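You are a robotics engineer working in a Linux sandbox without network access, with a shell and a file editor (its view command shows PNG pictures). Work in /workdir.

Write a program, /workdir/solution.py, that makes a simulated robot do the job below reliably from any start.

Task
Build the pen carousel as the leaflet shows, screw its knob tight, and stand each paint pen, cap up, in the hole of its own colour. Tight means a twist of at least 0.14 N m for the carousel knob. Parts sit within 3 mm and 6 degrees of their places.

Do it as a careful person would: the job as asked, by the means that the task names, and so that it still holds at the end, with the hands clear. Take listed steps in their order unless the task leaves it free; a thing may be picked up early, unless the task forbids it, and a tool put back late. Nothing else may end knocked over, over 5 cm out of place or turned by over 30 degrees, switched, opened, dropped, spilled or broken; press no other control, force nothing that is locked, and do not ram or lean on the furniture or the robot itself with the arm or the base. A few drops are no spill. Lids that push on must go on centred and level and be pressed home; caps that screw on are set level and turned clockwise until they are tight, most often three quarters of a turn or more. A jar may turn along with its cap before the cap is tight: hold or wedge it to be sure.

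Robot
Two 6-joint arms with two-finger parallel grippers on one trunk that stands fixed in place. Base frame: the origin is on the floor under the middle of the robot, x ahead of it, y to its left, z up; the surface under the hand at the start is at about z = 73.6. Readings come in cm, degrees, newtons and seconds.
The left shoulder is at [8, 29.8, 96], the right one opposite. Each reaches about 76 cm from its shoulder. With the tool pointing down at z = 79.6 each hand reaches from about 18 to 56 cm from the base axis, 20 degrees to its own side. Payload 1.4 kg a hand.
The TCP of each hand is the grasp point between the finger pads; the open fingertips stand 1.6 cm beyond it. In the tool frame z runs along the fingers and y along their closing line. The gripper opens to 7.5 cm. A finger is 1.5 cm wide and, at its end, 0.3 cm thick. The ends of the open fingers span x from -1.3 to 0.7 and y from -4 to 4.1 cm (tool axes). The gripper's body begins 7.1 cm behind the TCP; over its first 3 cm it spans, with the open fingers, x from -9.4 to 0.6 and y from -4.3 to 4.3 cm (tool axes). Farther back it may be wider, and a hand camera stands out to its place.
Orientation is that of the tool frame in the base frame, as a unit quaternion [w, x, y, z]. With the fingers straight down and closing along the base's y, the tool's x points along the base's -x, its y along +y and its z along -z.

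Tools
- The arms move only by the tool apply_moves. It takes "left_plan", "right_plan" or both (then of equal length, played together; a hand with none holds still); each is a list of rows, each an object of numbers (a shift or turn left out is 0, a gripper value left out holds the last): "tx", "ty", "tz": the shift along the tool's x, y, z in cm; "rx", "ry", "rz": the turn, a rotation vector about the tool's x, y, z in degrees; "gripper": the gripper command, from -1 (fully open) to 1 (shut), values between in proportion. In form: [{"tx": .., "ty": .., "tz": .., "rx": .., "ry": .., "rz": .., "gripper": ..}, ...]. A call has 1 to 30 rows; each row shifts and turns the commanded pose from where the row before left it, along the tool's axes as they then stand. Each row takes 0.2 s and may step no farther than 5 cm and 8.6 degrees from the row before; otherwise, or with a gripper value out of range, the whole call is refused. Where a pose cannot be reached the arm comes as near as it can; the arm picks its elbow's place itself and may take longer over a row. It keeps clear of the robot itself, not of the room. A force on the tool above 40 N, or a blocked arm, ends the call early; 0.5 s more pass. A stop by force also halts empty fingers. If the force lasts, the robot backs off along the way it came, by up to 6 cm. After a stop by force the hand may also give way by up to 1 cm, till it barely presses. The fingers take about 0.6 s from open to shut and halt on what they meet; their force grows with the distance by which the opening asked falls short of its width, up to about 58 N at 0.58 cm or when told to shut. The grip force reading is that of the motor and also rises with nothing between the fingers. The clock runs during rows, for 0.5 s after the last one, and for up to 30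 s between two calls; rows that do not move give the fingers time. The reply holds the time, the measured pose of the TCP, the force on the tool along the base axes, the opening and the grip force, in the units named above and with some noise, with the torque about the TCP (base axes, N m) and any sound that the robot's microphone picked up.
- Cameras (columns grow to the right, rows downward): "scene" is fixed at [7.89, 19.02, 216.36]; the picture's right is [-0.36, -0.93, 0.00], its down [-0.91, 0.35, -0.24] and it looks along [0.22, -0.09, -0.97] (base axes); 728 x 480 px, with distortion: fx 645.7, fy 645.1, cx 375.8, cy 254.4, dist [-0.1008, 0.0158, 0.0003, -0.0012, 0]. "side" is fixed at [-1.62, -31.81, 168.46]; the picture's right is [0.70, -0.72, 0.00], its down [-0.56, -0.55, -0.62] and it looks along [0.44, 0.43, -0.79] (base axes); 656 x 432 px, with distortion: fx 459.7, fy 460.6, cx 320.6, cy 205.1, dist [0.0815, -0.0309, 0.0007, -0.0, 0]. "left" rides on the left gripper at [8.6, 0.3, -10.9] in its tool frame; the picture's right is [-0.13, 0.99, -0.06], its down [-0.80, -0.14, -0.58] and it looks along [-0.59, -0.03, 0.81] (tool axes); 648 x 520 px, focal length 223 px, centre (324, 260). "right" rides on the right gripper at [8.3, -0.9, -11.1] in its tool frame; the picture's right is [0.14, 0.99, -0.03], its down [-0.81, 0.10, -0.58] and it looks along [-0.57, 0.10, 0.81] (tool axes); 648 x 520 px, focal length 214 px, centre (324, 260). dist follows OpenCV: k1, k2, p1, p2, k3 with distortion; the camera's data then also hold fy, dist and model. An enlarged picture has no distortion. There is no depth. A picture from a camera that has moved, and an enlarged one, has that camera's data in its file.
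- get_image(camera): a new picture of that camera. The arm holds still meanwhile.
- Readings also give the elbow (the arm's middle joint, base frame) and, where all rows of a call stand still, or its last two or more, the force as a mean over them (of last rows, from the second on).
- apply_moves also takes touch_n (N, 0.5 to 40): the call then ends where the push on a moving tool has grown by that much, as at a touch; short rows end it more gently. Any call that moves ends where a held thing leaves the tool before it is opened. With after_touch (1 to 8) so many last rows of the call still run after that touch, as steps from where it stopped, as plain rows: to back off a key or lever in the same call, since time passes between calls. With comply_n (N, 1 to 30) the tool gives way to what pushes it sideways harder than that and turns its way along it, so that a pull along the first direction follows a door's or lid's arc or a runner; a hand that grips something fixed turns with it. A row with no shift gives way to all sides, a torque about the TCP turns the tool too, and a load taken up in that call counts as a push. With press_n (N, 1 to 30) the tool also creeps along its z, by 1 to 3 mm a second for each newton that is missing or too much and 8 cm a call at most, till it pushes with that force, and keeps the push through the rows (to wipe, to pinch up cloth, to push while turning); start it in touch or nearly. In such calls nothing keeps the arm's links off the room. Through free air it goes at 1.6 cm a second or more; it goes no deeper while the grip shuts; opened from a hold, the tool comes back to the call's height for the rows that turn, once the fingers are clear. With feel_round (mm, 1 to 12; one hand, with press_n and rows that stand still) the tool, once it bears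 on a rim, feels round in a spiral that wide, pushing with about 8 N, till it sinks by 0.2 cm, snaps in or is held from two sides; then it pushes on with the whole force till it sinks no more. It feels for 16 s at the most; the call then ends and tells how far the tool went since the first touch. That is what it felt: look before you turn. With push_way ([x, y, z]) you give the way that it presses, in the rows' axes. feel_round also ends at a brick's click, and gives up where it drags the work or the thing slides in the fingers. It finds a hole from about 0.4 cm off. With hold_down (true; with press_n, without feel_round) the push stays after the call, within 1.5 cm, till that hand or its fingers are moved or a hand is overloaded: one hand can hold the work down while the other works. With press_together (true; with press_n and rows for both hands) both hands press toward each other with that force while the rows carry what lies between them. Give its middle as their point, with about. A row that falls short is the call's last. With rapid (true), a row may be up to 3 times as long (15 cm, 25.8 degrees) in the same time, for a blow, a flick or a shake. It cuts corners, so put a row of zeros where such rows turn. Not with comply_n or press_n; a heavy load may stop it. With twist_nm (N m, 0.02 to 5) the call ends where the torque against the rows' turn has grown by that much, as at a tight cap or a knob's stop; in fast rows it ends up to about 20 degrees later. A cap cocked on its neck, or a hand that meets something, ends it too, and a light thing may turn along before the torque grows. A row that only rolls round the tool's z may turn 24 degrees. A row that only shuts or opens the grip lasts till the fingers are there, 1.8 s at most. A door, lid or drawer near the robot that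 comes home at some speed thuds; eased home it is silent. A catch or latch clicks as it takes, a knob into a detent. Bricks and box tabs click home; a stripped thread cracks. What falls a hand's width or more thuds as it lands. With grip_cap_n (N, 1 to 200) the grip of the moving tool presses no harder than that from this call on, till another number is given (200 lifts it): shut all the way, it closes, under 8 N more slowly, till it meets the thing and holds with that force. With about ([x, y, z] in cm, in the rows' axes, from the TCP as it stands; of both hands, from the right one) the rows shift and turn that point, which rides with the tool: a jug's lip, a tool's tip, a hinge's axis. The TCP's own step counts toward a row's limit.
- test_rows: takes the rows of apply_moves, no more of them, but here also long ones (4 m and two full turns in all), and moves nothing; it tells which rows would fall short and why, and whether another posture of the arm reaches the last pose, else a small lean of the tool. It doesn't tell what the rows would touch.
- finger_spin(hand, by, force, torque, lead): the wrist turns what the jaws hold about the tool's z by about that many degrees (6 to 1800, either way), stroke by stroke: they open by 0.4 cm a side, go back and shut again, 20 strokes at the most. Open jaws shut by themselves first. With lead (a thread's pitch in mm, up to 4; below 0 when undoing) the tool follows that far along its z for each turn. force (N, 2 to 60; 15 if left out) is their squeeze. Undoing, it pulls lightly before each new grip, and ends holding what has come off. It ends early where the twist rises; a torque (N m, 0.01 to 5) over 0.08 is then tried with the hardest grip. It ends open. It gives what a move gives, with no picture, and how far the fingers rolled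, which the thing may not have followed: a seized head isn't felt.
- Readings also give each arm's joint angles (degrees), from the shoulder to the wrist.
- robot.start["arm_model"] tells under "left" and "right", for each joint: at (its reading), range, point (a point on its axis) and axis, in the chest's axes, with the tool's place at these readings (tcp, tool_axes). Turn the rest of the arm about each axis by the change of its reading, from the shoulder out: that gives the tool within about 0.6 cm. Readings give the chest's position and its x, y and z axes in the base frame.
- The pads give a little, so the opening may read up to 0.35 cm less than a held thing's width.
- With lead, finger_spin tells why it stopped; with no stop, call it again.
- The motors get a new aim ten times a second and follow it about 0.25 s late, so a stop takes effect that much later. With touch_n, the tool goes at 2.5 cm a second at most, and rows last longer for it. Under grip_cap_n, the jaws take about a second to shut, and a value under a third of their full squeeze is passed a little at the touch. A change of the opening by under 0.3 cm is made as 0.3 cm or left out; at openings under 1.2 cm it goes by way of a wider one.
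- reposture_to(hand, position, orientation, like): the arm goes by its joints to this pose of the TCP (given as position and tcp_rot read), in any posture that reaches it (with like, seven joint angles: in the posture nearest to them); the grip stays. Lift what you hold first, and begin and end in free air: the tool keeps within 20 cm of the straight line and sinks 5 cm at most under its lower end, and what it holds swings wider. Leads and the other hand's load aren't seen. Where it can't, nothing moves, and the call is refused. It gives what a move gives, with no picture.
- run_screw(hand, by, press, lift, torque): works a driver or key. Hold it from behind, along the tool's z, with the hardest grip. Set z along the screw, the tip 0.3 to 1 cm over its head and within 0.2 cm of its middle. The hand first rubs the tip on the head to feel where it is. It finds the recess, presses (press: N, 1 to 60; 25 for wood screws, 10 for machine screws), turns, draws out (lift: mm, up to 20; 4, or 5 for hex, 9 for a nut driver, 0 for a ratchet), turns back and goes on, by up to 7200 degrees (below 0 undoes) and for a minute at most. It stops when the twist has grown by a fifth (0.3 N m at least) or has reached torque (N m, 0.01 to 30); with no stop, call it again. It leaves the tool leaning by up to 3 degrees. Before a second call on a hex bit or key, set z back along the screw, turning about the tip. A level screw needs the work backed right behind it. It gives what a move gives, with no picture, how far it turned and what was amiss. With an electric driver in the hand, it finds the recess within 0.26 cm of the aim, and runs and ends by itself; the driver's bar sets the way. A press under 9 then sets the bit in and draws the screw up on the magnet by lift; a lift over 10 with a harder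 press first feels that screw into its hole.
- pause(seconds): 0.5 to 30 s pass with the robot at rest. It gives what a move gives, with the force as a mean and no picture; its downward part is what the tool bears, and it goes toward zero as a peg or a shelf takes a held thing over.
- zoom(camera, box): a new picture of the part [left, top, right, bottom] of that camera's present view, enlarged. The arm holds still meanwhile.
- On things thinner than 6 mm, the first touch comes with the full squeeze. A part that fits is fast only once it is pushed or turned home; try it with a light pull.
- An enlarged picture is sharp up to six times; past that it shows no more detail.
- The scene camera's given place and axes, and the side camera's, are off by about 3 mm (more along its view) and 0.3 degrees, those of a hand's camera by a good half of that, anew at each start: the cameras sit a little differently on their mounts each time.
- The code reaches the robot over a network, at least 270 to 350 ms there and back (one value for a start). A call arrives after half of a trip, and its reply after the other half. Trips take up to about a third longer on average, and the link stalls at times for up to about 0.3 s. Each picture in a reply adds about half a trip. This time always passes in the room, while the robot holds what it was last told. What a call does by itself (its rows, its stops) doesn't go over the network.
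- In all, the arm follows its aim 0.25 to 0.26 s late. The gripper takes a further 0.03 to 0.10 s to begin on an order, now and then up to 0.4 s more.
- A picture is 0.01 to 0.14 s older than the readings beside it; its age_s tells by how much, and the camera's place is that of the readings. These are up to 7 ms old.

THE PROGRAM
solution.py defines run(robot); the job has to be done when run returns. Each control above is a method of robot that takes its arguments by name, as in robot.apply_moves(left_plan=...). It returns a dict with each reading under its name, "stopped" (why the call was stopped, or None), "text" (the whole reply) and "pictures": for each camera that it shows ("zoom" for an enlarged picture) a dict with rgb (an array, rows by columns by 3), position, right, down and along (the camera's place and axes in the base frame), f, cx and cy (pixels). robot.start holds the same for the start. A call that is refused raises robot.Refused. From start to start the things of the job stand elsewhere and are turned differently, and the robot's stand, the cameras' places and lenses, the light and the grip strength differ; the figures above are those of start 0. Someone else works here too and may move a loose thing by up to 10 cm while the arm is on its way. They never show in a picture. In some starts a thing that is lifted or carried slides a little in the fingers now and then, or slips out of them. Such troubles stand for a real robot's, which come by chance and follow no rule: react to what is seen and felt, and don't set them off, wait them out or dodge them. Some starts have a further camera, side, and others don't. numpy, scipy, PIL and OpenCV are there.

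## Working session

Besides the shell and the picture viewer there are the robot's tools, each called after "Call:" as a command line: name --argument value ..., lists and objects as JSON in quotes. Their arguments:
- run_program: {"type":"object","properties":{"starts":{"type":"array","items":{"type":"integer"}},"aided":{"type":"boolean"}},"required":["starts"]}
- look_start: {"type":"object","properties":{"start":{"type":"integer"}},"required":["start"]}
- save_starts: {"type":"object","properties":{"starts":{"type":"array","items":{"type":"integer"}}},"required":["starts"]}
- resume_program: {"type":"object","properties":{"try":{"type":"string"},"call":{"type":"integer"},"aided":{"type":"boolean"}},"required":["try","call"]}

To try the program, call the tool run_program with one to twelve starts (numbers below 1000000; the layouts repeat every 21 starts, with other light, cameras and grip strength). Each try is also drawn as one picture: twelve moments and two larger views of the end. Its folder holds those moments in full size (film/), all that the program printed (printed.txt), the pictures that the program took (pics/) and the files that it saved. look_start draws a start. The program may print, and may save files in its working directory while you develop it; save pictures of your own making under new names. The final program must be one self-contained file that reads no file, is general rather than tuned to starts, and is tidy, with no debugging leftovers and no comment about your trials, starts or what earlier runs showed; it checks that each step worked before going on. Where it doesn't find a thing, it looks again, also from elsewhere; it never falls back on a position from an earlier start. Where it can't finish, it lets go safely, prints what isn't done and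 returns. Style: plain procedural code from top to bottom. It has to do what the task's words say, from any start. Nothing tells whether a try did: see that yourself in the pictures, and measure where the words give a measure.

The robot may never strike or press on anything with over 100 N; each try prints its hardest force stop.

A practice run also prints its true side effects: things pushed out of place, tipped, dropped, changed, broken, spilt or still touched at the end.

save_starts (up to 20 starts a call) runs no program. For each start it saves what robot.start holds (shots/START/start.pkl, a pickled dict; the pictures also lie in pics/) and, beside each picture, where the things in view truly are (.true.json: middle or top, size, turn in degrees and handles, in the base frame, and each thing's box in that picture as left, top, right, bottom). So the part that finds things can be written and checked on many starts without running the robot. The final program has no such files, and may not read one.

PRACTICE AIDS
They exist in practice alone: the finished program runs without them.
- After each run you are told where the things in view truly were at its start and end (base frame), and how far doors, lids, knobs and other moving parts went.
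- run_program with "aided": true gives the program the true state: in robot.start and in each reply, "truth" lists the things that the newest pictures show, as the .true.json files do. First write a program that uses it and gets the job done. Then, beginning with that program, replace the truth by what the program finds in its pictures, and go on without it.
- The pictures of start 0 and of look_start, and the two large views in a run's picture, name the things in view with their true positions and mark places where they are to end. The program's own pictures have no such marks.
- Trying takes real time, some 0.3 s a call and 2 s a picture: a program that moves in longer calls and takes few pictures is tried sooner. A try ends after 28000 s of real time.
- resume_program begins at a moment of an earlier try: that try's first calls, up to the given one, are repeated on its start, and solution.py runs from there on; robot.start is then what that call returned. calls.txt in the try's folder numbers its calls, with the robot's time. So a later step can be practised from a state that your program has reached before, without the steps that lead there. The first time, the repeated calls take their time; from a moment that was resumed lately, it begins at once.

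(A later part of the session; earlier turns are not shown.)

Call:
run_program --starts '[42,43,44,45,46,47,48,49]' --aided true

```text
start 42: the program crashed; ended at 102 s after 66 calls; force stops 0; side effects: none; picture: runs/019_start42/film.png
truly, at the start (base frame, cm): thrust bearing middle [35.2, 16.2, 75.3], turned 35.0 degrees; pen tray middle [51.8, 28.0, 75.8], turned 15.0 degrees; short spacer middle [34.3, 11.7, 75.5], turned 39.0 degrees; colour wheel middle [47.7, -6.0, 76.1], turned -146.0 degrees; long spacer middle [34.3, 21.0, 76.0], turned 82.0 degrees; nib dish middle [29.8, 27.8, 75.5], turned 86.0 degrees; brass collar middle [33.2, 5.5, 75.3], turned 163.0 degrees; red paint pen middle [57.7, 44.0, 81.9], turned 124.0 degrees; orange paint pen middle [61.7, 41.0, 81.9], turned -54.0 degrees; yellow paint pen middle [53.8, 47.1, 81.9], turned -20.0 degrees; green paint pen middle [40.0, -22.2, 81.9], turned 115.0 degrees; teal paint pen middle [50.9, -23.9, 81.9], turned -70.0 degrees; blue paint pen middle [41.5, -26.9, 81.9], turned 111.0 degrees; purple paint pen middle [50.8, 43.2, 81.9], turned 168.0 degrees; pink paint pen middle [44.7, -20.7, 81.9], turned -1.0 degrees; brown paint pen middle [54.7, 40.1, 81.9], turned -113.0 degrees
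truly, at the end (base frame, cm): thrust bearing middle [35.2, 16.2, 75.3], turned 35.0 degrees; pen tray middle [51.8, 28.0, 75.8], turned 15.0 degrees; short spacer middle [34.3, 11.7, 75.5], turned 39.0 degrees; colour wheel middle [47.7, -6.0, 76.1], turned -146.0 degrees; long spacer middle [34.3, 21.0, 76.0], turned 82.0 degrees; nib dish middle [29.8, 27.8, 75.5], turned 86.0 degrees; brass collar middle [33.2, 5.5, 75.3], turned 163.0 degrees; red paint pen middle [57.7, 44.0, 81.9], turned 124.0 degrees; orange paint pen middle [61.7, 41.0, 81.9], turned -54.0 degrees; yellow paint pen middle [53.8, 47.1, 81.9], turned -20.0 degrees; green paint pen middle [40.0, -22.2, 81.9], turned 115.0 degrees; teal paint pen middle [50.9, -23.9, 81.9], turned -70.0 degrees; blue paint pen middle [41.5, -26.9, 81.9], turned 111.0 degrees; purple paint pen middle [50.8, 43.2, 81.9], turned 168.0 degrees; pink paint pen middle [44.7, -20.7, 81.9], turned -1.0 degrees; brown paint pen middle [54.7, 40.1, 81.9], turned -113.0 degrees
Traceback (most recent call last):
  File "solution.py", line 1730, in run
    undone = do_job(job)
  File "solution.py", line 1787, in g
    r = f(*a, **k)
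  File "solution.py", line 1713, in do_job
    if not survey(job):
           ~~~~~~^^^^^
  File "solution.py", line 1787, in g
    r = f(*a, **k)
  File "solution.py", line 1380, in survey
    if calibrate(job, above + plain, enlarged + [whole]) and measure_base(job, above + plain + enlarged):
       ~~~~~~~~~^^^^^^^^^^^^^^^^^^^^^^^^^^^^^^^^^^^^^^^^
  File "solution.py", line 1787, in g
    r = f(*a, **k)
  File "solution.py", line 623, in calibrate
    offset = finger_offset(job, hand, own[hand])
  File "solution.py", line 612, in finger_offset
    return locate(fingers, [np.eye(4)], 1.0, [view], [0.25, 0.25, 0.3, 0, 0, 0, 0]).pose
           ~~~~~~^^^^^^^^^^^^^^^^^^^^^^^^^^^^^^^^^^^^^^^^^^^^^^^^^^^^^^^^^^^^^^^^^^
  File "solution.py", line 1787, in g
    r = f(*a, **k)
  File "solution.py", line 775, in locate
    pose, score = max((search_shape(shape, guess, scale, views, spread, screens) for guess in guesses), key=lambda found: found[1])
                  ~~~^^^^^^^^^^^^^^^^^^^^^^^^^^^^^^^^^^^^^^^^^^^^^^^^^^^^^^^^^^^^^^^^^^^^^^^^^^^^^^^^^^^^^^^^^^^^^^^^^^^^^^^^^^^^^^
  File "solution.py", line 775, in <genexpr>
    pose, score = max((search_shape(shape, guess, scale, views, spread, screens) for guess in guesses), key=lambda found: found[1])
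                       ~~~~~~~~~~~~^^^^^^^^^^^^^^^^^^^^^^^^^^^^^^^^^^^^^^^^^^^^^
  File "solution.py", line 697, in search_shape
    middle = apply(pose, UP * scale * shape.pivot)
                                      ^^^^^^^^^^^
AttributeError: 'types.SimpleNamespace' object has no attribute 'pivot'

start 43: the program crashed; ended at 105 s after 66 calls; force stops 0; side effects: none; picture: runs/019_start43/film.png
truly, at the start (base frame, cm): thrust bearing middle [38.0, 0.6, 74.8], turned 76.0 degrees; pen tray middle [50.8, 17.6, 75.4], turned 29.0 degrees; short spacer middle [25.9, 9.9, 74.1], turned 108.0 degrees; colour wheel middle [58.1, -16.7, 75.7], turned -154.0 degrees; long spacer middle [36.1, 5.5, 75.6], turned -128.0 degrees; nib dish middle [32.7, 25.0, 75.1], turned 15.0 degrees; brass collar middle [37.9, -3.0, 74.8], turned 102.0 degrees; red paint pen middle [54.3, -31.3, 81.4], turned -102.0 degrees; orange paint pen middle [46.9, 37.6, 81.4], turned 159.0 degrees; yellow paint pen middle [59.3, -30.7, 81.4], turned 29.0 degrees; green paint pen middle [37.3, 35.3, 81.4], turned 120.0 degrees; teal paint pen middle [59.9, -35.6, 81.4], turned -92.0 degrees; blue paint pen middle [64.8, -35.0, 81.4], turned 45.0 degrees; purple paint pen middle [42.1, 36.5, 81.4], turned -61.0 degrees; pink paint pen middle [43.3, 31.6, 81.4], turned -178.0 degrees; brown paint pen middle [48.1, 32.8, 81.4], turned 83.0 degrees
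truly, at the end (base frame, cm): thrust bearing middle [38.0, 0.6, 74.8], turned 76.0 degrees; pen tray middle [50.8, 17.6, 75.4], turned 29.0 degrees; short spacer middle [25.9, 9.9, 74.1], turned 108.0 degrees; colour wheel middle [58.1, -16.7, 75.7], turned -154.0 degrees; long spacer middle [36.1, 5.5, 75.6], turned -128.0 degrees; nib dish middle [32.7, 25.0, 75.1], turned 15.0 degrees; brass collar middle [37.9, -3.0, 74.8], turned 102.0 degrees; red paint pen middle [54.3, -31.3, 81.4], turned -102.0 degrees; orange paint pen middle [46.9, 37.6, 81.4], turned 159.0 degrees; yellow paint pen middle [59.3, -30.7, 81.4], turned 29.0 degrees; green paint pen middle [37.3, 35.3, 81.4], turned 120.0 degrees; teal paint pen middle [59.9, -35.6, 81.4], turned -92.0 degrees; blue paint pen middle [64.8, -35.0, 81.4], turned 45.0 degrees; purple paint pen middle [42.1, 36.5, 81.4], turned -61.0 degrees; pink paint pen middle [43.3, 31.6, 81.4], turned -178.0 degrees; brown paint pen middle [48.1, 32.8, 81.4], turned 83.0 degrees
Traceback (most recent call last):
  File "solution.py", line 1730, in run
    undone = do_job(job)
  File "solution.py", line 1787, in g
    r = f(*a, **k)
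  File "solution.py", line 1713, in do_job
    if not survey(job):
           ~~~~~~^^^^^
  File "solution.py", line 1787, in g
    r = f(*a, **k)
  File "solution.py", line 1380, in survey
    if calibrate(job, above + plain, enlarged + [whole]) and measure_base(job, above + plain + enlarged):
       ~~~~~~~~~^^^^^^^^^^^^^^^^^^^^^^^^^^^^^^^^^^^^^^^^
  File "solution.py", line 1787, in g
    r = f(*a, **k)
  File "solution.py", line 623, in calibrate
    offset = finger_offset(job, hand, own[hand])
  File "solution.py", line 612, in finger_offset
    return locate(fingers, [np.eye(4)], 1.0, [view], [0.25, 0.25, 0.3, 0, 0, 0, 0]).pose
           ~~~~~~^^^^^^^^^^^^^^^^^^^^^^^^^^^^^^^^^^^^^^^^^^^^^^^^^^^^^^^^^^^^^^^^^^
  File "solution.py", line 1787, in g
    r = f(*a, **k)
  File "solution.py", line 775, in locate
    pose, score = max((search_shape(shape, guess, scale, views, spread, screens) for guess in guesses), key=lambda found: found[1])
                  ~~~^^^^^^^^^^^^^^^^^^^^^^^^^^^^^^^^^^^^^^^^^^^^^^^^^^^^^^^^^^^^^^^^^^^^^^^^^^^^^^^^^^^^^^^^^^^^^^^^^^^^^^^^^^^^^^
  File "solution.py", line 775, in <genexpr>
    pose, score = max((search_shape(shape, guess, scale, views, spread, screens) for guess in guesses), key=lambda found: found[1])
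                       ~~~~~~~~~~~~^^^^^^^^^^^^^^^^^^^^^^^^^^^^^^^^^^^^^^^^^^^^^
  File "solution.py", line 697, in search_shape
    middle = apply(pose, UP * scale * shape.pivot)
                                      ^^^^^^^^^^^
AttributeError: 'types.SimpleNamespace' object has no attribute 'pivot'

start 44: the program crashed; ended at 104 s after 67 calls; force stops 0; side effects: none; picture: runs/019_start44/film.png
truly, at the start (base frame, cm): thrust bearing middle [27.5, 30.5, 74.8], turned -70.0 degrees; pen tray middle [45.9, 44.1, 75.4], turned 102.0 degrees; short spacer middle [31.7, 36.3, 75.1], turned -67.0 degrees; colour wheel middle [46.5, 9.5, 75.7], turned 65.0 degrees; long spacer middle [29.1, 34.2, 75.6], turned 4.0 degrees; nib dish middle [23.3, 17.6, 75.1], turned 51.0 degrees; brass collar middle [26.3, 41.1, 74.8], turned -164.0 degrees; red paint pen middle [45.2, -4.8, 81.8], turned 139.0 degrees; orange paint pen middle [51.4, -8.9, 81.8], turned -14.0 degrees; yellow paint pen middle [33.7, 55.5, 81.8], turned -30.0 degrees; green paint pen middle [33.4, 60.7, 81.8], turned -29.0 degrees; teal paint pen middle [50.3, -3.7, 81.8], turned 100.0 degrees; blue paint pen middle [38.6, 61.0, 81.8], turned 29.0 degrees; purple paint pen middle [55.5, -2.7, 81.8], turned -117.0 degrees; pink paint pen middle [46.3, -9.9, 81.8], turned -120.0 degrees; brown paint pen middle [43.8, 61.2, 81.8], turned 77.0 degrees
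truly, at the end (base frame, cm): thrust bearing middle [27.5, 30.5, 74.8], turned -70.0 degrees; pen tray middle [45.9, 44.1, 75.4], turned 102.0 degrees; short spacer middle [31.7, 36.3, 75.1], turned -67.0 degrees; colour wheel middle [46.5, 9.5, 75.7], turned 65.0 degrees; long spacer middle [29.1, 34.2, 75.6], turned 4.0 degrees; nib dish middle [23.3, 17.6, 75.1], turned 51.0 degrees; brass collar middle [26.3, 41.1, 74.8], turned -164.0 degrees; red paint pen middle [45.2, -4.8, 81.8], turned 139.0 degrees; orange paint pen middle [51.4, -8.9, 81.8], turned -14.0 degrees; yellow paint pen middle [33.7, 55.5, 81.8], turned -30.0 degrees; green paint pen middle [33.4, 60.7, 81.8], turned -29.0 degrees; teal paint pen middle [50.3, -3.7, 81.8], turned 100.0 degrees; blue paint pen middle [38.6, 61.0, 81.8], turned 29.0 degrees; purple paint pen middle [55.5, -2.7, 81.8], turned -117.0 degrees; pink paint pen middle [46.3, -9.9, 81.8], turned -120.0 degrees; brown paint pen middle [43.8, 61.2, 81.8], turned 77.0 degrees
Traceback (most recent call last):
  File "solution.py", line 1730, in run
    undone = do_job(job)
  File "solution.py", line 1787, in g
    r = f(*a, **k)
  File "solution.py", line 1713, in do_job
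    if not survey(job):
           ~~~~~~^^^^^
  File "solution.py", line 1787, in g
    r = f(*a, **k)
  File "solution.py", line 1380, in survey
    if calibrate(job, above + plain, enlarged + [whole]) and measure_base(job, above + plain + enlarged):
       ~~~~~~~~~^^^^^^^^^^^^^^^^^^^^^^^^^^^^^^^^^^^^^^^^
  File "solution.py", line 1787, in g
    r = f(*a, **k)
  File "solution.py", line 623, in calibrate
    offset = finger_offset(job, hand, own[hand])
  File "solution.py", line 612, in finger_offset
    return locate(fingers, [np.eye(4)], 1.0, [view], [0.25, 0.25, 0.3, 0, 0, 0, 0]).pose
           ~~~~~~^^^^^^^^^^^^^^^^^^^^^^^^^^^^^^^^^^^^^^^^^^^^^^^^^^^^^^^^^^^^^^^^^^
  File "solution.py", line 1787, in g
    r = f(*a, **k)
  File "solution.py", line 775, in locate
    pose, score = max((search_shape(shape, guess, scale, views, spread, screens) for guess in guesses), key=lambda found: found[1])
                  ~~~^^^^^^^^^^^^^^^^^^^^^^^^^^^^^^^^^^^^^^^^^^^^^^^^^^^^^^^^^^^^^^^^^^^^^^^^^^^^^^^^^^^^^^^^^^^^^^^^^^^^^^^^^^^^^^
  File "solution.py", line 775, in <genexpr>
    pose, score = max((search_shape(shape, guess, scale, views, spread, screens) for guess in guesses), key=lambda found: found[1])
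                       ~~~~~~~~~~~~^^^^^^^^^^^^^^^^^^^^^^^^^^^^^^^^^^^^^^^^^^^^^
  File "solution.py", line 697, in search_shape
    middle = apply(pose, UP * scale * shape.pivot)
                                      ^^^^^^^^^^^
AttributeError: 'types.SimpleNamespace' object has no attribute 'pivot'

start 45: the program crashed; ended at 111 s after 68 calls; force stops 0; side effects: none; picture: runs/019_start45/film.png
truly, at the start (base frame, cm): thrust bearing middle [32.3, 21.9, 75.0], turned -163.0 degrees; pen tray middle [53.3, 5.3, 75.6], turned 58.0 degrees; short spacer middle [53.1, -21.4, 75.3], turned -128.0 degrees; colour wheel middle [46.6, 36.6, 75.9], turned 121.0 degrees; long spacer middle [32.5, 25.9, 75.8], turned -110.0 degrees; nib dish middle [23.9, 26.7, 75.0], turned -125.0 degrees; brass collar middle [33.1, 16.3, 75.0], turned 15.0 degrees; red paint pen middle [40.7, 56.3, 82.1], turned 11.0 degrees; orange paint pen middle [48.4, -10.3, 82.1], turned 112.0 degrees; yellow paint pen middle [59.0, -11.0, 82.1], turned 97.0 degrees; green paint pen middle [58.6, -16.3, 82.1], turned -42.0 degrees; teal paint pen middle [45.5, 50.5, 82.1], turned 7.0 degrees; blue paint pen middle [51.3, 55.3, 82.1], turned -114.0 degrees; purple paint pen middle [48.0, -15.6, 82.1], turned 71.0 degrees; pink paint pen middle [46.0, 55.8, 82.1], turned -126.0 degrees; brown paint pen middle [53.3, -16.0, 82.1], turned 167.0 degrees
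truly, at the end (base frame, cm): thrust bearing middle [32.3, 21.9, 75.0], turned -163.0 degrees; pen tray middle [53.3, 5.3, 75.6], turned 58.0 degrees; short spacer middle [53.1, -21.4, 75.3], turned -128.0 degrees; colour wheel middle [46.6, 36.6, 75.9], turned 121.0 degrees; long spacer middle [32.5, 25.9, 75.8], turned -110.0 degrees; nib dish middle [23.9, 26.7, 75.0], turned -125.0 degrees; brass collar middle [33.1, 16.3, 75.0], turned 15.0 degrees; red paint pen middle [40.7, 56.3, 82.1], turned 11.0 degrees; orange paint pen middle [48.4, -10.3, 82.1], turned 112.0 degrees; yellow paint pen middle [59.0, -11.0, 82.1], turned 97.0 degrees; green paint pen middle [58.6, -16.3, 82.1], turned -42.0 degrees; teal paint pen middle [45.5, 50.5, 82.1], turned 7.0 degrees; blue paint pen middle [51.3, 55.3, 82.1], turned -114.0 degrees; purple paint pen middle [48.0, -15.6, 82.1], turned 71.0 degrees; pink paint pen middle [46.0, 55.8, 82.1], turned -126.0 degrees; brown paint pen middle [53.3, -16.0, 82.1], turned 167.0 degrees
Traceback (most recent call last):
  File "solution.py", line 1730, in run
    undone = do_job(job)
  File "solution.py", line 1787, in g
    r = f(*a, **k)
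  File "solution.py", line 1713, in do_job
    if not survey(job):
           ~~~~~~^^^^^
  File "solution.py", line 1787, in g
    r = f(*a, **k)
  File "solution.py", line 1380, in survey
    if calibrate(job, above + plain, enlarged + [whole]) and measure_base(job, above + plain + enlarged):
       ~~~~~~~~~^^^^^^^^^^^^^^^^^^^^^^^^^^^^^^^^^^^^^^^^
  File "solution.py", line 1787, in g
    r = f(*a, **k)
  File "solution.py", line 623, in calibrate
    offset = finger_offset(job, hand, own[hand])
  File "solution.py", line 612, in finger_offset
    return locate(fingers, [np.eye(4)], 1.0, [view], [0.25, 0.25, 0.3, 0, 0, 0, 0]).pose
           ~~~~~~^^^^^^^^^^^^^^^^^^^^^^^^^^^^^^^^^^^^^^^^^^^^^^^^^^^^^^^^^^^^^^^^^^
  File "solution.py", line 1787, in g
    r = f(*a, **k)
  File "solution.py", line 775, in locate
    pose, score = max((search_shape(shape, guess, scale, views, spread, screens) for guess in guesses), key=lambda found: found[1])
                  ~~~^^^^^^^^^^^^^^^^^^^^^^^^^^^^^^^^^^^^^^^^^^^^^^^^^^^^^^^^^^^^^^^^^^^^^^^^^^^^^^^^^^^^^^^^^^^^^^^^^^^^^^^^^^^^^^
  File "solution.py", line 775, in <genexpr>
    pose, score = max((search_shape(shape, guess, scale, views, spread, screens) for guess in guesses), key=lambda found: found[1])
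                       ~~~~~~~~~~~~^^^^^^^^^^^^^^^^^^^^^^^^^^^^^^^^^^^^^^^^^^^^^
  File "solution.py", line 697, in search_shape
    middle = apply(pose, UP * scale * shape.pivot)
                                      ^^^^^^^^^^^
AttributeError: 'types.SimpleNamespace' object has no attribute 'pivot'

start 46: the program crashed; ended at 100 s after 66 calls; force stops 0; side effects: none; picture: runs/019_start46/film.png
truly, at the start (base frame, cm): thrust bearing middle [36.6, 22.9, 74.8], turned -53.0 degrees; pen tray middle [54.7, 25.5, 75.3], turned -120.0 degrees; short spacer middle [45.0, 20.6, 75.0], turned -33.0 degrees; colour wheel middle [54.4, -4.2, 75.6], turned 3.0 degrees; long spacer middle [37.0, -6.7, 75.5], turned -110.0 degrees; nib dish middle [44.0, 35.5, 75.0], turned -172.0 degrees; brass collar middle [38.6, 4.6, 74.8], turned -86.0 degrees; red paint pen middle [53.2, 41.6, 81.0], turned 4.0 degrees; orange paint pen middle [54.2, -19.1, 81.0], turned -123.0 degrees; yellow paint pen middle [53.4, 46.2, 81.0], turned -30.0 degrees; green paint pen middle [58.0, -21.6, 81.0], turned 143.0 degrees; teal paint pen middle [55.5, -25.5, 81.0], turned 101.0 degrees; blue paint pen middle [48.7, 46.4, 81.0], turned 30.0 degrees; purple paint pen middle [51.6, -22.9, 81.0], turned 55.0 degrees; pink paint pen middle [57.8, 41.5, 81.0], turned -116.0 degrees; brown paint pen middle [47.7, -20.4, 81.0], turned 35.0 degrees
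truly, at the end (base frame, cm): thrust bearing middle [36.6, 22.9, 74.8], turned -53.0 degrees; pen tray middle [54.7, 25.5, 75.3], turned -120.0 degrees; short spacer middle [45.0, 20.6, 75.0], turned -33.0 degrees; colour wheel middle [54.4, -4.2, 75.6], turned 3.0 degrees; long spacer middle [37.0, -6.7, 75.5], turned -110.0 degrees; nib dish middle [44.0, 35.5, 75.0], turned -172.0 degrees; brass collar middle [38.6, 4.6, 74.8], turned -86.0 degrees; red paint pen middle [53.2, 41.6, 81.0], turned 4.0 degrees; orange paint pen middle [54.2, -19.1, 81.0], turned -123.0 degrees; yellow paint pen middle [53.4, 46.2, 81.0], turned -30.0 degrees; green paint pen middle [58.0, -21.6, 81.0], turned 143.0 degrees; teal paint pen middle [55.5, -25.5, 81.0], turned 101.0 degrees; blue paint pen middle [48.7, 46.4, 81.0], turned 30.0 degrees; purple paint pen middle [51.6, -22.9, 81.0], turned 55.0 degrees; pink paint pen middle [57.8, 41.5, 81.0], turned -116.0 degrees; brown paint pen middle [47.7, -20.4, 81.0], turned 35.0 degrees
Traceback (most recent call last):
  File "solution.py", line 1730, in run
    undone = do_job(job)
  File "solution.py", line 1787, in g
    r = f(*a, **k)
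  File "solution.py", line 1713, in do_job
    if not survey(job):
           ~~~~~~^^^^^
  File "solution.py", line 1787, in g
    r = f(*a, **k)
  File "solution.py", line 1380, in survey
    if calibrate(job, above + plain, enlarged + [whole]) and measure_base(job, above + plain + enlarged):
       ~~~~~~~~~^^^^^^^^^^^^^^^^^^^^^^^^^^^^^^^^^^^^^^^^
  File "solution.py", line 1787, in g
    r = f(*a, **k)
  File "solution.py", line 623, in calibrate
    offset = finger_offset(job, hand, own[hand])
  File "solution.py", line 612, in finger_offset
    return locate(fingers, [np.eye(4)], 1.0, [view], [0.25, 0.25, 0.3, 0, 0, 0, 0]).pose
           ~~~~~~^^^^^^^^^^^^^^^^^^^^^^^^^^^^^^^^^^^^^^^^^^^^^^^^^^^^^^^^^^^^^^^^^^
  File "solution.py", line 1787, in g
    r = f(*a, **k)
  File "solution.py", line 775, in locate
    pose, score = max((search_shape(shape, guess, scale, views, spread, screens) for guess in guesses), key=lambda found: found[1])
                  ~~~^^^^^^^^^^^^^^^^^^^^^^^^^^^^^^^^^^^^^^^^^^^^^^^^^^^^^^^^^^^^^^^^^^^^^^^^^^^^^^^^^^^^^^^^^^^^^^^^^^^^^^^^^^^^^^
  File "solution.py", line 775, in <genexpr>
    pose, score = max((search_shape(shape, guess, scale, views, spread, screens) for guess in guesses), key=lambda found: found[1])
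                       ~~~~~~~~~~~~^^^^^^^^^^^^^^^^^^^^^^^^^^^^^^^^^^^^^^^^^^^^^
  File "solution.py", line 697, in search_shape
    middle = apply(pose, UP * scale * shape.pivot)
                                      ^^^^^^^^^^^
AttributeError: 'types.SimpleNamespace' object has no attribute 'pivot'

start 47: the program crashed; ended at 105 s after 66 calls; force stops 0; side effects: none; picture: runs/019_start47/film.png
truly, at the start (base frame, cm): thrust bearing middle [39.1, -1.8, 75.5], turned 123.0 degrees; pen tray middle [60.5, 9.6, 76.1], turned -93.0 degrees; short spacer middle [36.0, -43.0, 74.6], turned -31.0 degrees; colour wheel middle [49.7, -21.7, 76.4], turned 37.0 degrees; long spacer middle [41.3, 10.5, 76.3], turned -119.0 degrees; nib dish middle [39.7, 21.5, 75.8], turned 13.0 degrees; brass collar middle [37.0, -5.3, 75.5], turned 155.0 degrees; red paint pen middle [42.3, -34.2, 82.3], turned 57.0 degrees; orange paint pen middle [47.0, -39.6, 82.3], turned 10.0 degrees; yellow paint pen middle [65.9, 31.3, 82.3], turned -118.0 degrees; green paint pen middle [60.3, 26.8, 82.3], turned 115.0 degrees; teal paint pen middle [55.9, 32.4, 82.3], turned 126.0 degrees; blue paint pen middle [55.3, 27.4, 82.3], turned -77.0 degrees; purple paint pen middle [52.0, -39.9, 82.3], turned 37.0 degrees; pink paint pen middle [42.0, -39.3, 82.3], turned -37.0 degrees; brown paint pen middle [47.3, -34.5, 82.3], turned 121.0 degrees
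truly, at the end (base frame, cm): thrust bearing middle [39.1, -1.8, 75.5], turned 123.0 degrees; pen tray middle [60.5, 9.6, 76.1], turned -93.0 degrees; short spacer middle [36.0, -43.0, 74.6], turned -31.0 degrees; colour wheel middle [49.7, -21.7, 76.4], turned 37.0 degrees; long spacer middle [41.3, 10.5, 76.3], turned -119.0 degrees; nib dish middle [39.7, 21.5, 75.8], turned 13.0 degrees; brass collar middle [37.0, -5.3, 75.5], turned 155.0 degrees; red paint pen middle [42.3, -34.2, 82.3], turned 57.0 degrees; orange paint pen middle [47.0, -39.6, 82.3], turned 10.0 degrees; yellow paint pen middle [65.9, 31.3, 82.3], turned -118.0 degrees; green paint pen middle [60.3, 26.8, 82.3], turned 115.0 degrees; teal paint pen middle [55.9, 32.4, 82.3], turned 126.0 degrees; blue paint pen middle [55.3, 27.4, 82.3], turned -77.0 degrees; purple paint pen middle [52.0, -39.9, 82.3], turned 37.0 degrees; pink paint pen middle [42.0, -39.3, 82.3], turned -37.0 degrees; brown paint pen middle [47.3, -34.5, 82.3], turned 121.0 degrees
Traceback (most recent call last):
  File "solution.py", line 1730, in run
    undone = do_job(job)
  File "solution.py", line 1787, in g
    r = f(*a, **k)
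  File "solution.py", line 1713, in do_job
    if not survey(job):
           ~~~~~~^^^^^
  File "solution.py", line 1787, in g
    r = f(*a, **k)
  File "solution.py", line 1380, in survey
    if calibrate(job, above + plain, enlarged + [whole]) and measure_base(job, above + plain + enlarged):
       ~~~~~~~~~^^^^^^^^^^^^^^^^^^^^^^^^^^^^^^^^^^^^^^^^
  File "solution.py", line 1787, in g
    r = f(*a, **k)
  File "solution.py", line 623, in calibrate
    offset = finger_offset(job, hand, own[hand])
  File "solution.py", line 612, in finger_offset
    return locate(fingers, [np.eye(4)], 1.0, [view], [0.25, 0.25, 0.3, 0, 0, 0, 0]).pose
           ~~~~~~^^^^^^^^^^^^^^^^^^^^^^^^^^^^^^^^^^^^^^^^^^^^^^^^^^^^^^^^^^^^^^^^^^
  File "solution.py", line 1787, in g
    r = f(*a, **k)
  File "solution.py", line 775, in locate
    pose, score = max((search_shape(shape, guess, scale, views, spread, screens) for guess in guesses), key=lambda found: found[1])
                  ~~~^^^^^^^^^^^^^^^^^^^^^^^^^^^^^^^^^^^^^^^^^^^^^^^^^^^^^^^^^^^^^^^^^^^^^^^^^^^^^^^^^^^^^^^^^^^^^^^^^^^^^^^^^^^^^^
  File "solution.py", line 775, in <genexpr>
    pose, score = max((search_shape(shape, guess, scale, views, spread, screens) for guess in guesses), key=lambda found: found[1])
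                       ~~~~~~~~~~~~^^^^^^^^^^^^^^^^^^^^^^^^^^^^^^^^^^^^^^^^^^^^^
  File "solution.py", line 697, in search_shape
    middle = apply(pose, UP * scale * shape.pivot)
                                      ^^^^^^^^^^^
AttributeError: 'types.SimpleNamespace' object has no attribute 'pivot'

start 48: the program crashed; ended at 100 s after 66 calls; force stops 0; side effects: none; picture: runs/019_start48/film.png
truly, at the start (base frame, cm): thrust bearing middle [37.3, 0.7, 75.0], turned -141.0 degrees; pen tray middle [48.0, 18.6, 75.6], turned 169.0 degrees; short spacer middle [67.8, -22.8, 74.3], turned 91.0 degrees; colour wheel middle [53.4, -15.5, 75.9], turned 103.0 degrees; long spacer middle [38.0, 10.1, 75.8], turned 148.0 degrees; nib dish middle [29.5, 6.2, 75.3], turned 136.0 degrees; brass collar middle [36.5, -6.7, 75.0], turned -101.0 degrees; red paint pen middle [59.6, -32.3, 81.3], turned 62.0 degrees; orange paint pen middle [44.2, 38.2, 81.3], turned -58.0 degrees; yellow paint pen middle [41.6, 32.1, 81.3], turned -132.0 degrees; green paint pen middle [46.0, 33.9, 81.3], turned -153.0 degrees; teal paint pen middle [50.2, -27.7, 81.3], turned -52.0 degrees; blue paint pen middle [54.9, -27.7, 81.3], turned 8.0 degrees; purple paint pen middle [50.3, -32.3, 81.3], turned -92.0 degrees; pink paint pen middle [39.9, 36.4, 81.3], turned 36.0 degrees; brown paint pen middle [54.9, -32.3, 81.3], turned -179.0 degrees
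truly, at the end (base frame, cm): thrust bearing middle [37.3, 0.7, 75.0], turned -141.0 degrees; pen tray middle [48.0, 18.6, 75.6], turned 169.0 degrees; short spacer middle [67.8, -22.8, 74.3], turned 91.0 degrees; colour wheel middle [53.4, -15.5, 75.9], turned 103.0 degrees; long spacer middle [38.0, 10.1, 75.8], turned 148.0 degrees; nib dish middle [29.5, 6.2, 75.3], turned 136.0 degrees; brass collar middle [36.5, -6.7, 75.0], turned -101.0 degrees; red paint pen middle [59.6, -32.3, 81.3], turned 62.0 degrees; orange paint pen middle [44.2, 38.2, 81.3], turned -58.0 degrees; yellow paint pen middle [41.6, 32.1, 81.3], turned -132.0 degrees; green paint pen middle [46.0, 33.9, 81.3], turned -153.0 degrees; teal paint pen middle [50.2, -27.7, 81.3], turned -52.0 degrees; blue paint pen middle [54.9, -27.7, 81.3], turned 8.0 degrees; purple paint pen middle [50.3, -32.3, 81.3], turned -92.0 degrees; pink paint pen middle [39.9, 36.4, 81.3], turned 36.0 degrees; brown paint pen middle [54.9, -32.3, 81.3], turned -179.0 degrees
Traceback (most recent call last):
  File "solution.py", line 1730, in run
    undone = do_job(job)
  File "solution.py", line 1787, in g
    r = f(*a, **k)
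  File "solution.py", line 1713, in do_job
    if not survey(job):
           ~~~~~~^^^^^
  File "solution.py", line 1787, in g
    r = f(*a, **k)
  File "solution.py", line 1380, in survey
    if calibrate(job, above + plain, enlarged + [whole]) and measure_base(job, above + plain + enlarged):
       ~~~~~~~~~^^^^^^^^^^^^^^^^^^^^^^^^^^^^^^^^^^^^^^^^
  File "solution.py", line 1787, in g
    r = f(*a, **k)
  File "solution.py", line 623, in calibrate
    offset = finger_offset(job, hand, own[hand])
  File "solution.py", line 612, in finger_offset
    return locate(fingers, [np.eye(4)], 1.0, [view], [0.25, 0.25, 0.3, 0, 0, 0, 0]).pose
           ~~~~~~^^^^^^^^^^^^^^^^^^^^^^^^^^^^^^^^^^^^^^^^^^^^^^^^^^^^^^^^^^^^^^^^^^
  File "solution.py", line 1787, in g
    r = f(*a, **k)
  File "solution.py", line 775, in locate
    pose, score = max((search_shape(shape, guess, scale, views, spread, screens) for guess in guesses), key=lambda found: found[1])
                  ~~~^^^^^^^^^^^^^^^^^^^^^^^^^^^^^^^^^^^^^^^^^^^^^^^^^^^^^^^^^^^^^^^^^^^^^^^^^^^^^^^^^^^^^^^^^^^^^^^^^^^^^^^^^^^^^^
  File "solution.py", line 775, in <genexpr>
    pose, score = max((search_shape(shape, guess, scale, views, spread, screens) for guess in guesses), key=lambda found: found[1])
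                       ~~~~~~~~~~~~^^^^^^^^^^^^^^^^^^^^^^^^^^^^^^^^^^^^^^^^^^^^^
  File "solution.py", line 697, in search_shape
    middle = apply(pose, UP * scale * shape.pivot)
                                      ^^^^^^^^^^^
AttributeError: 'types.SimpleNamespace' object has no attribute 'pivot'

start 49: the program crashed; ended at 102 s after 66 calls; force stops 0; side effects: none; picture: runs/019_start49/film.png
truly, at the start (base frame, cm): thrust bearing middle [31.1, 21.3, 76.6], turned 57.0 degrees; pen tray middle [50.7, 2.0, 77.2], turned -163.0 degrees; short spacer middle [30.1, -7.1, 75.7], turned -166.0 degrees; colour wheel middle [44.0, 36.1, 77.5], turned -123.0 degrees; long spacer middle [33.4, 27.7, 77.4], turned 3.0 degrees; nib dish middle [24.5, 32.7, 76.9], turned 26.0 degrees; brass collar middle [33.3, 11.4, 76.6], turned 141.0 degrees; red paint pen middle [50.0, -16.4, 83.0], turned 33.0 degrees; orange paint pen middle [48.0, -12.1, 83.0], turned -152.0 degrees; yellow paint pen middle [58.7, -12.4, 83.0], turned 11.0 degrees; green paint pen middle [54.4, -14.4, 83.0], turned -162.0 degrees; teal paint pen middle [40.1, 46.6, 83.0], turned -131.0 degrees; blue paint pen middle [41.5, 53.2, 83.0], turned 165.0 degrees; purple paint pen middle [56.7, -8.1, 83.0], turned 95.0 degrees; pink paint pen middle [33.5, 48.1, 83.0], turned -156.0 degrees; brown paint pen middle [36.1, 44.0, 83.0], turned 153.0 degrees
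truly, at the end (base frame, cm): thrust bearing middle [31.1, 21.3, 76.6], turned 57.0 degrees; pen tray middle [50.7, 2.0, 77.2], turned -163.0 degrees; short spacer middle [30.1, -7.1, 75.7], turned -166.0 degrees; colour wheel middle [44.0, 36.1, 77.5], turned -123.0 degrees; long spacer middle [33.4, 27.7, 77.4], turned 3.0 degrees; nib dish middle [24.5, 32.7, 76.9], turned 26.0 degrees; brass collar middle [33.3, 11.4, 76.6], turned 141.0 degrees; red paint pen middle [50.0, -16.4, 83.0], turned 33.0 degrees; orange paint pen middle [48.0, -12.1, 83.0], turned -152.0 degrees; yellow paint pen middle [58.7, -12.4, 83.0], turned 11.0 degrees; green paint pen middle [54.4, -14.4, 83.0], turned -162.0 degrees; teal paint pen middle [40.1, 46.6, 83.0], turned -131.0 degrees; blue paint pen middle [41.5, 53.2, 83.0], turned 165.0 degrees; purple paint pen middle [56.7, -8.1, 83.0], turned 95.0 degrees; pink paint pen middle [33.5, 48.1, 83.0], turned -156.0 degrees; brown paint pen middle [36.1, 44.0, 83.0], turned 153.0 degrees
Traceback (most recent call last):
  File "solution.py", line 1730, in run
    undone = do_job(job)
  File "solution.py", line 1787, in g
    r = f(*a, **k)
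  File "solution.py", line 1713, in do_job
    if not survey(job):
           ~~~~~~^^^^^
  File "solution.py", line 1787, in g
    r = f(*a, **k)
  File "solution.py", line 1380, in survey
    if calibrate(job, above + plain, enlarged + [whole]) and measure_base(job, above + plain + enlarged):
       ~~~~~~~~~^^^^^^^^^^^^^^^^^^^^^^^^^^^^^^^^^^^^^^^^
  File "solution.py", line 1787, in g
    r = f(*a, **k)
  File "solution.py", line 623, in calibrate
    offset = finger_offset(job, hand, own[hand])
  File "solution.py", line 612, in finger_offset
    return locate(fingers, [np.eye(4)], 1.0, [view], [0.25, 0.25, 0.3, 0, 0, 0, 0]).pose
           ~~~~~~^^^^^^^^^^^^^^^^^^^^^^^^^^^^^^^^^^^^^^^^^^^^^^^^^^^^^^^^^^^^^^^^^^
  File "solution.py", line 1787, in g
    r = f(*a, **k)
  File "solution.py", line 775, in locate
    pose, score = max((search_shape(shape, guess, scale, views, spread, screens) for guess in guesses), key=lambda found: found[1])
                  ~~~^^^^^^^^^^^^^^^^^^^^^^^^^^^^^^^^^^^^^^^^^^^^^^^^^^^^^^^^^^^^^^^^^^^^^^^^^^^^^^^^^^^^^^^^^^^^^^^^^^^^^^^^^^^^^^
  File "solution.py", line 775, in <genexpr>
    pose, score = max((search_shape(shape, guess, scale, views, spread, screens) for guess in guesses), key=lambda found: found[1])
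                       ~~~~~~~~~~~~^^^^^^^^^^^^^^^^^^^^^^^^^^^^^^^^^^^^^^^^^^^^^
  File "solution.py", line 697, in search_shape
    middle = apply(pose, UP * scale * shape.pivot)
                                      ^^^^^^^^^^^
AttributeError: 'types.SimpleNamespace' object has no attribute 'pivot'
```

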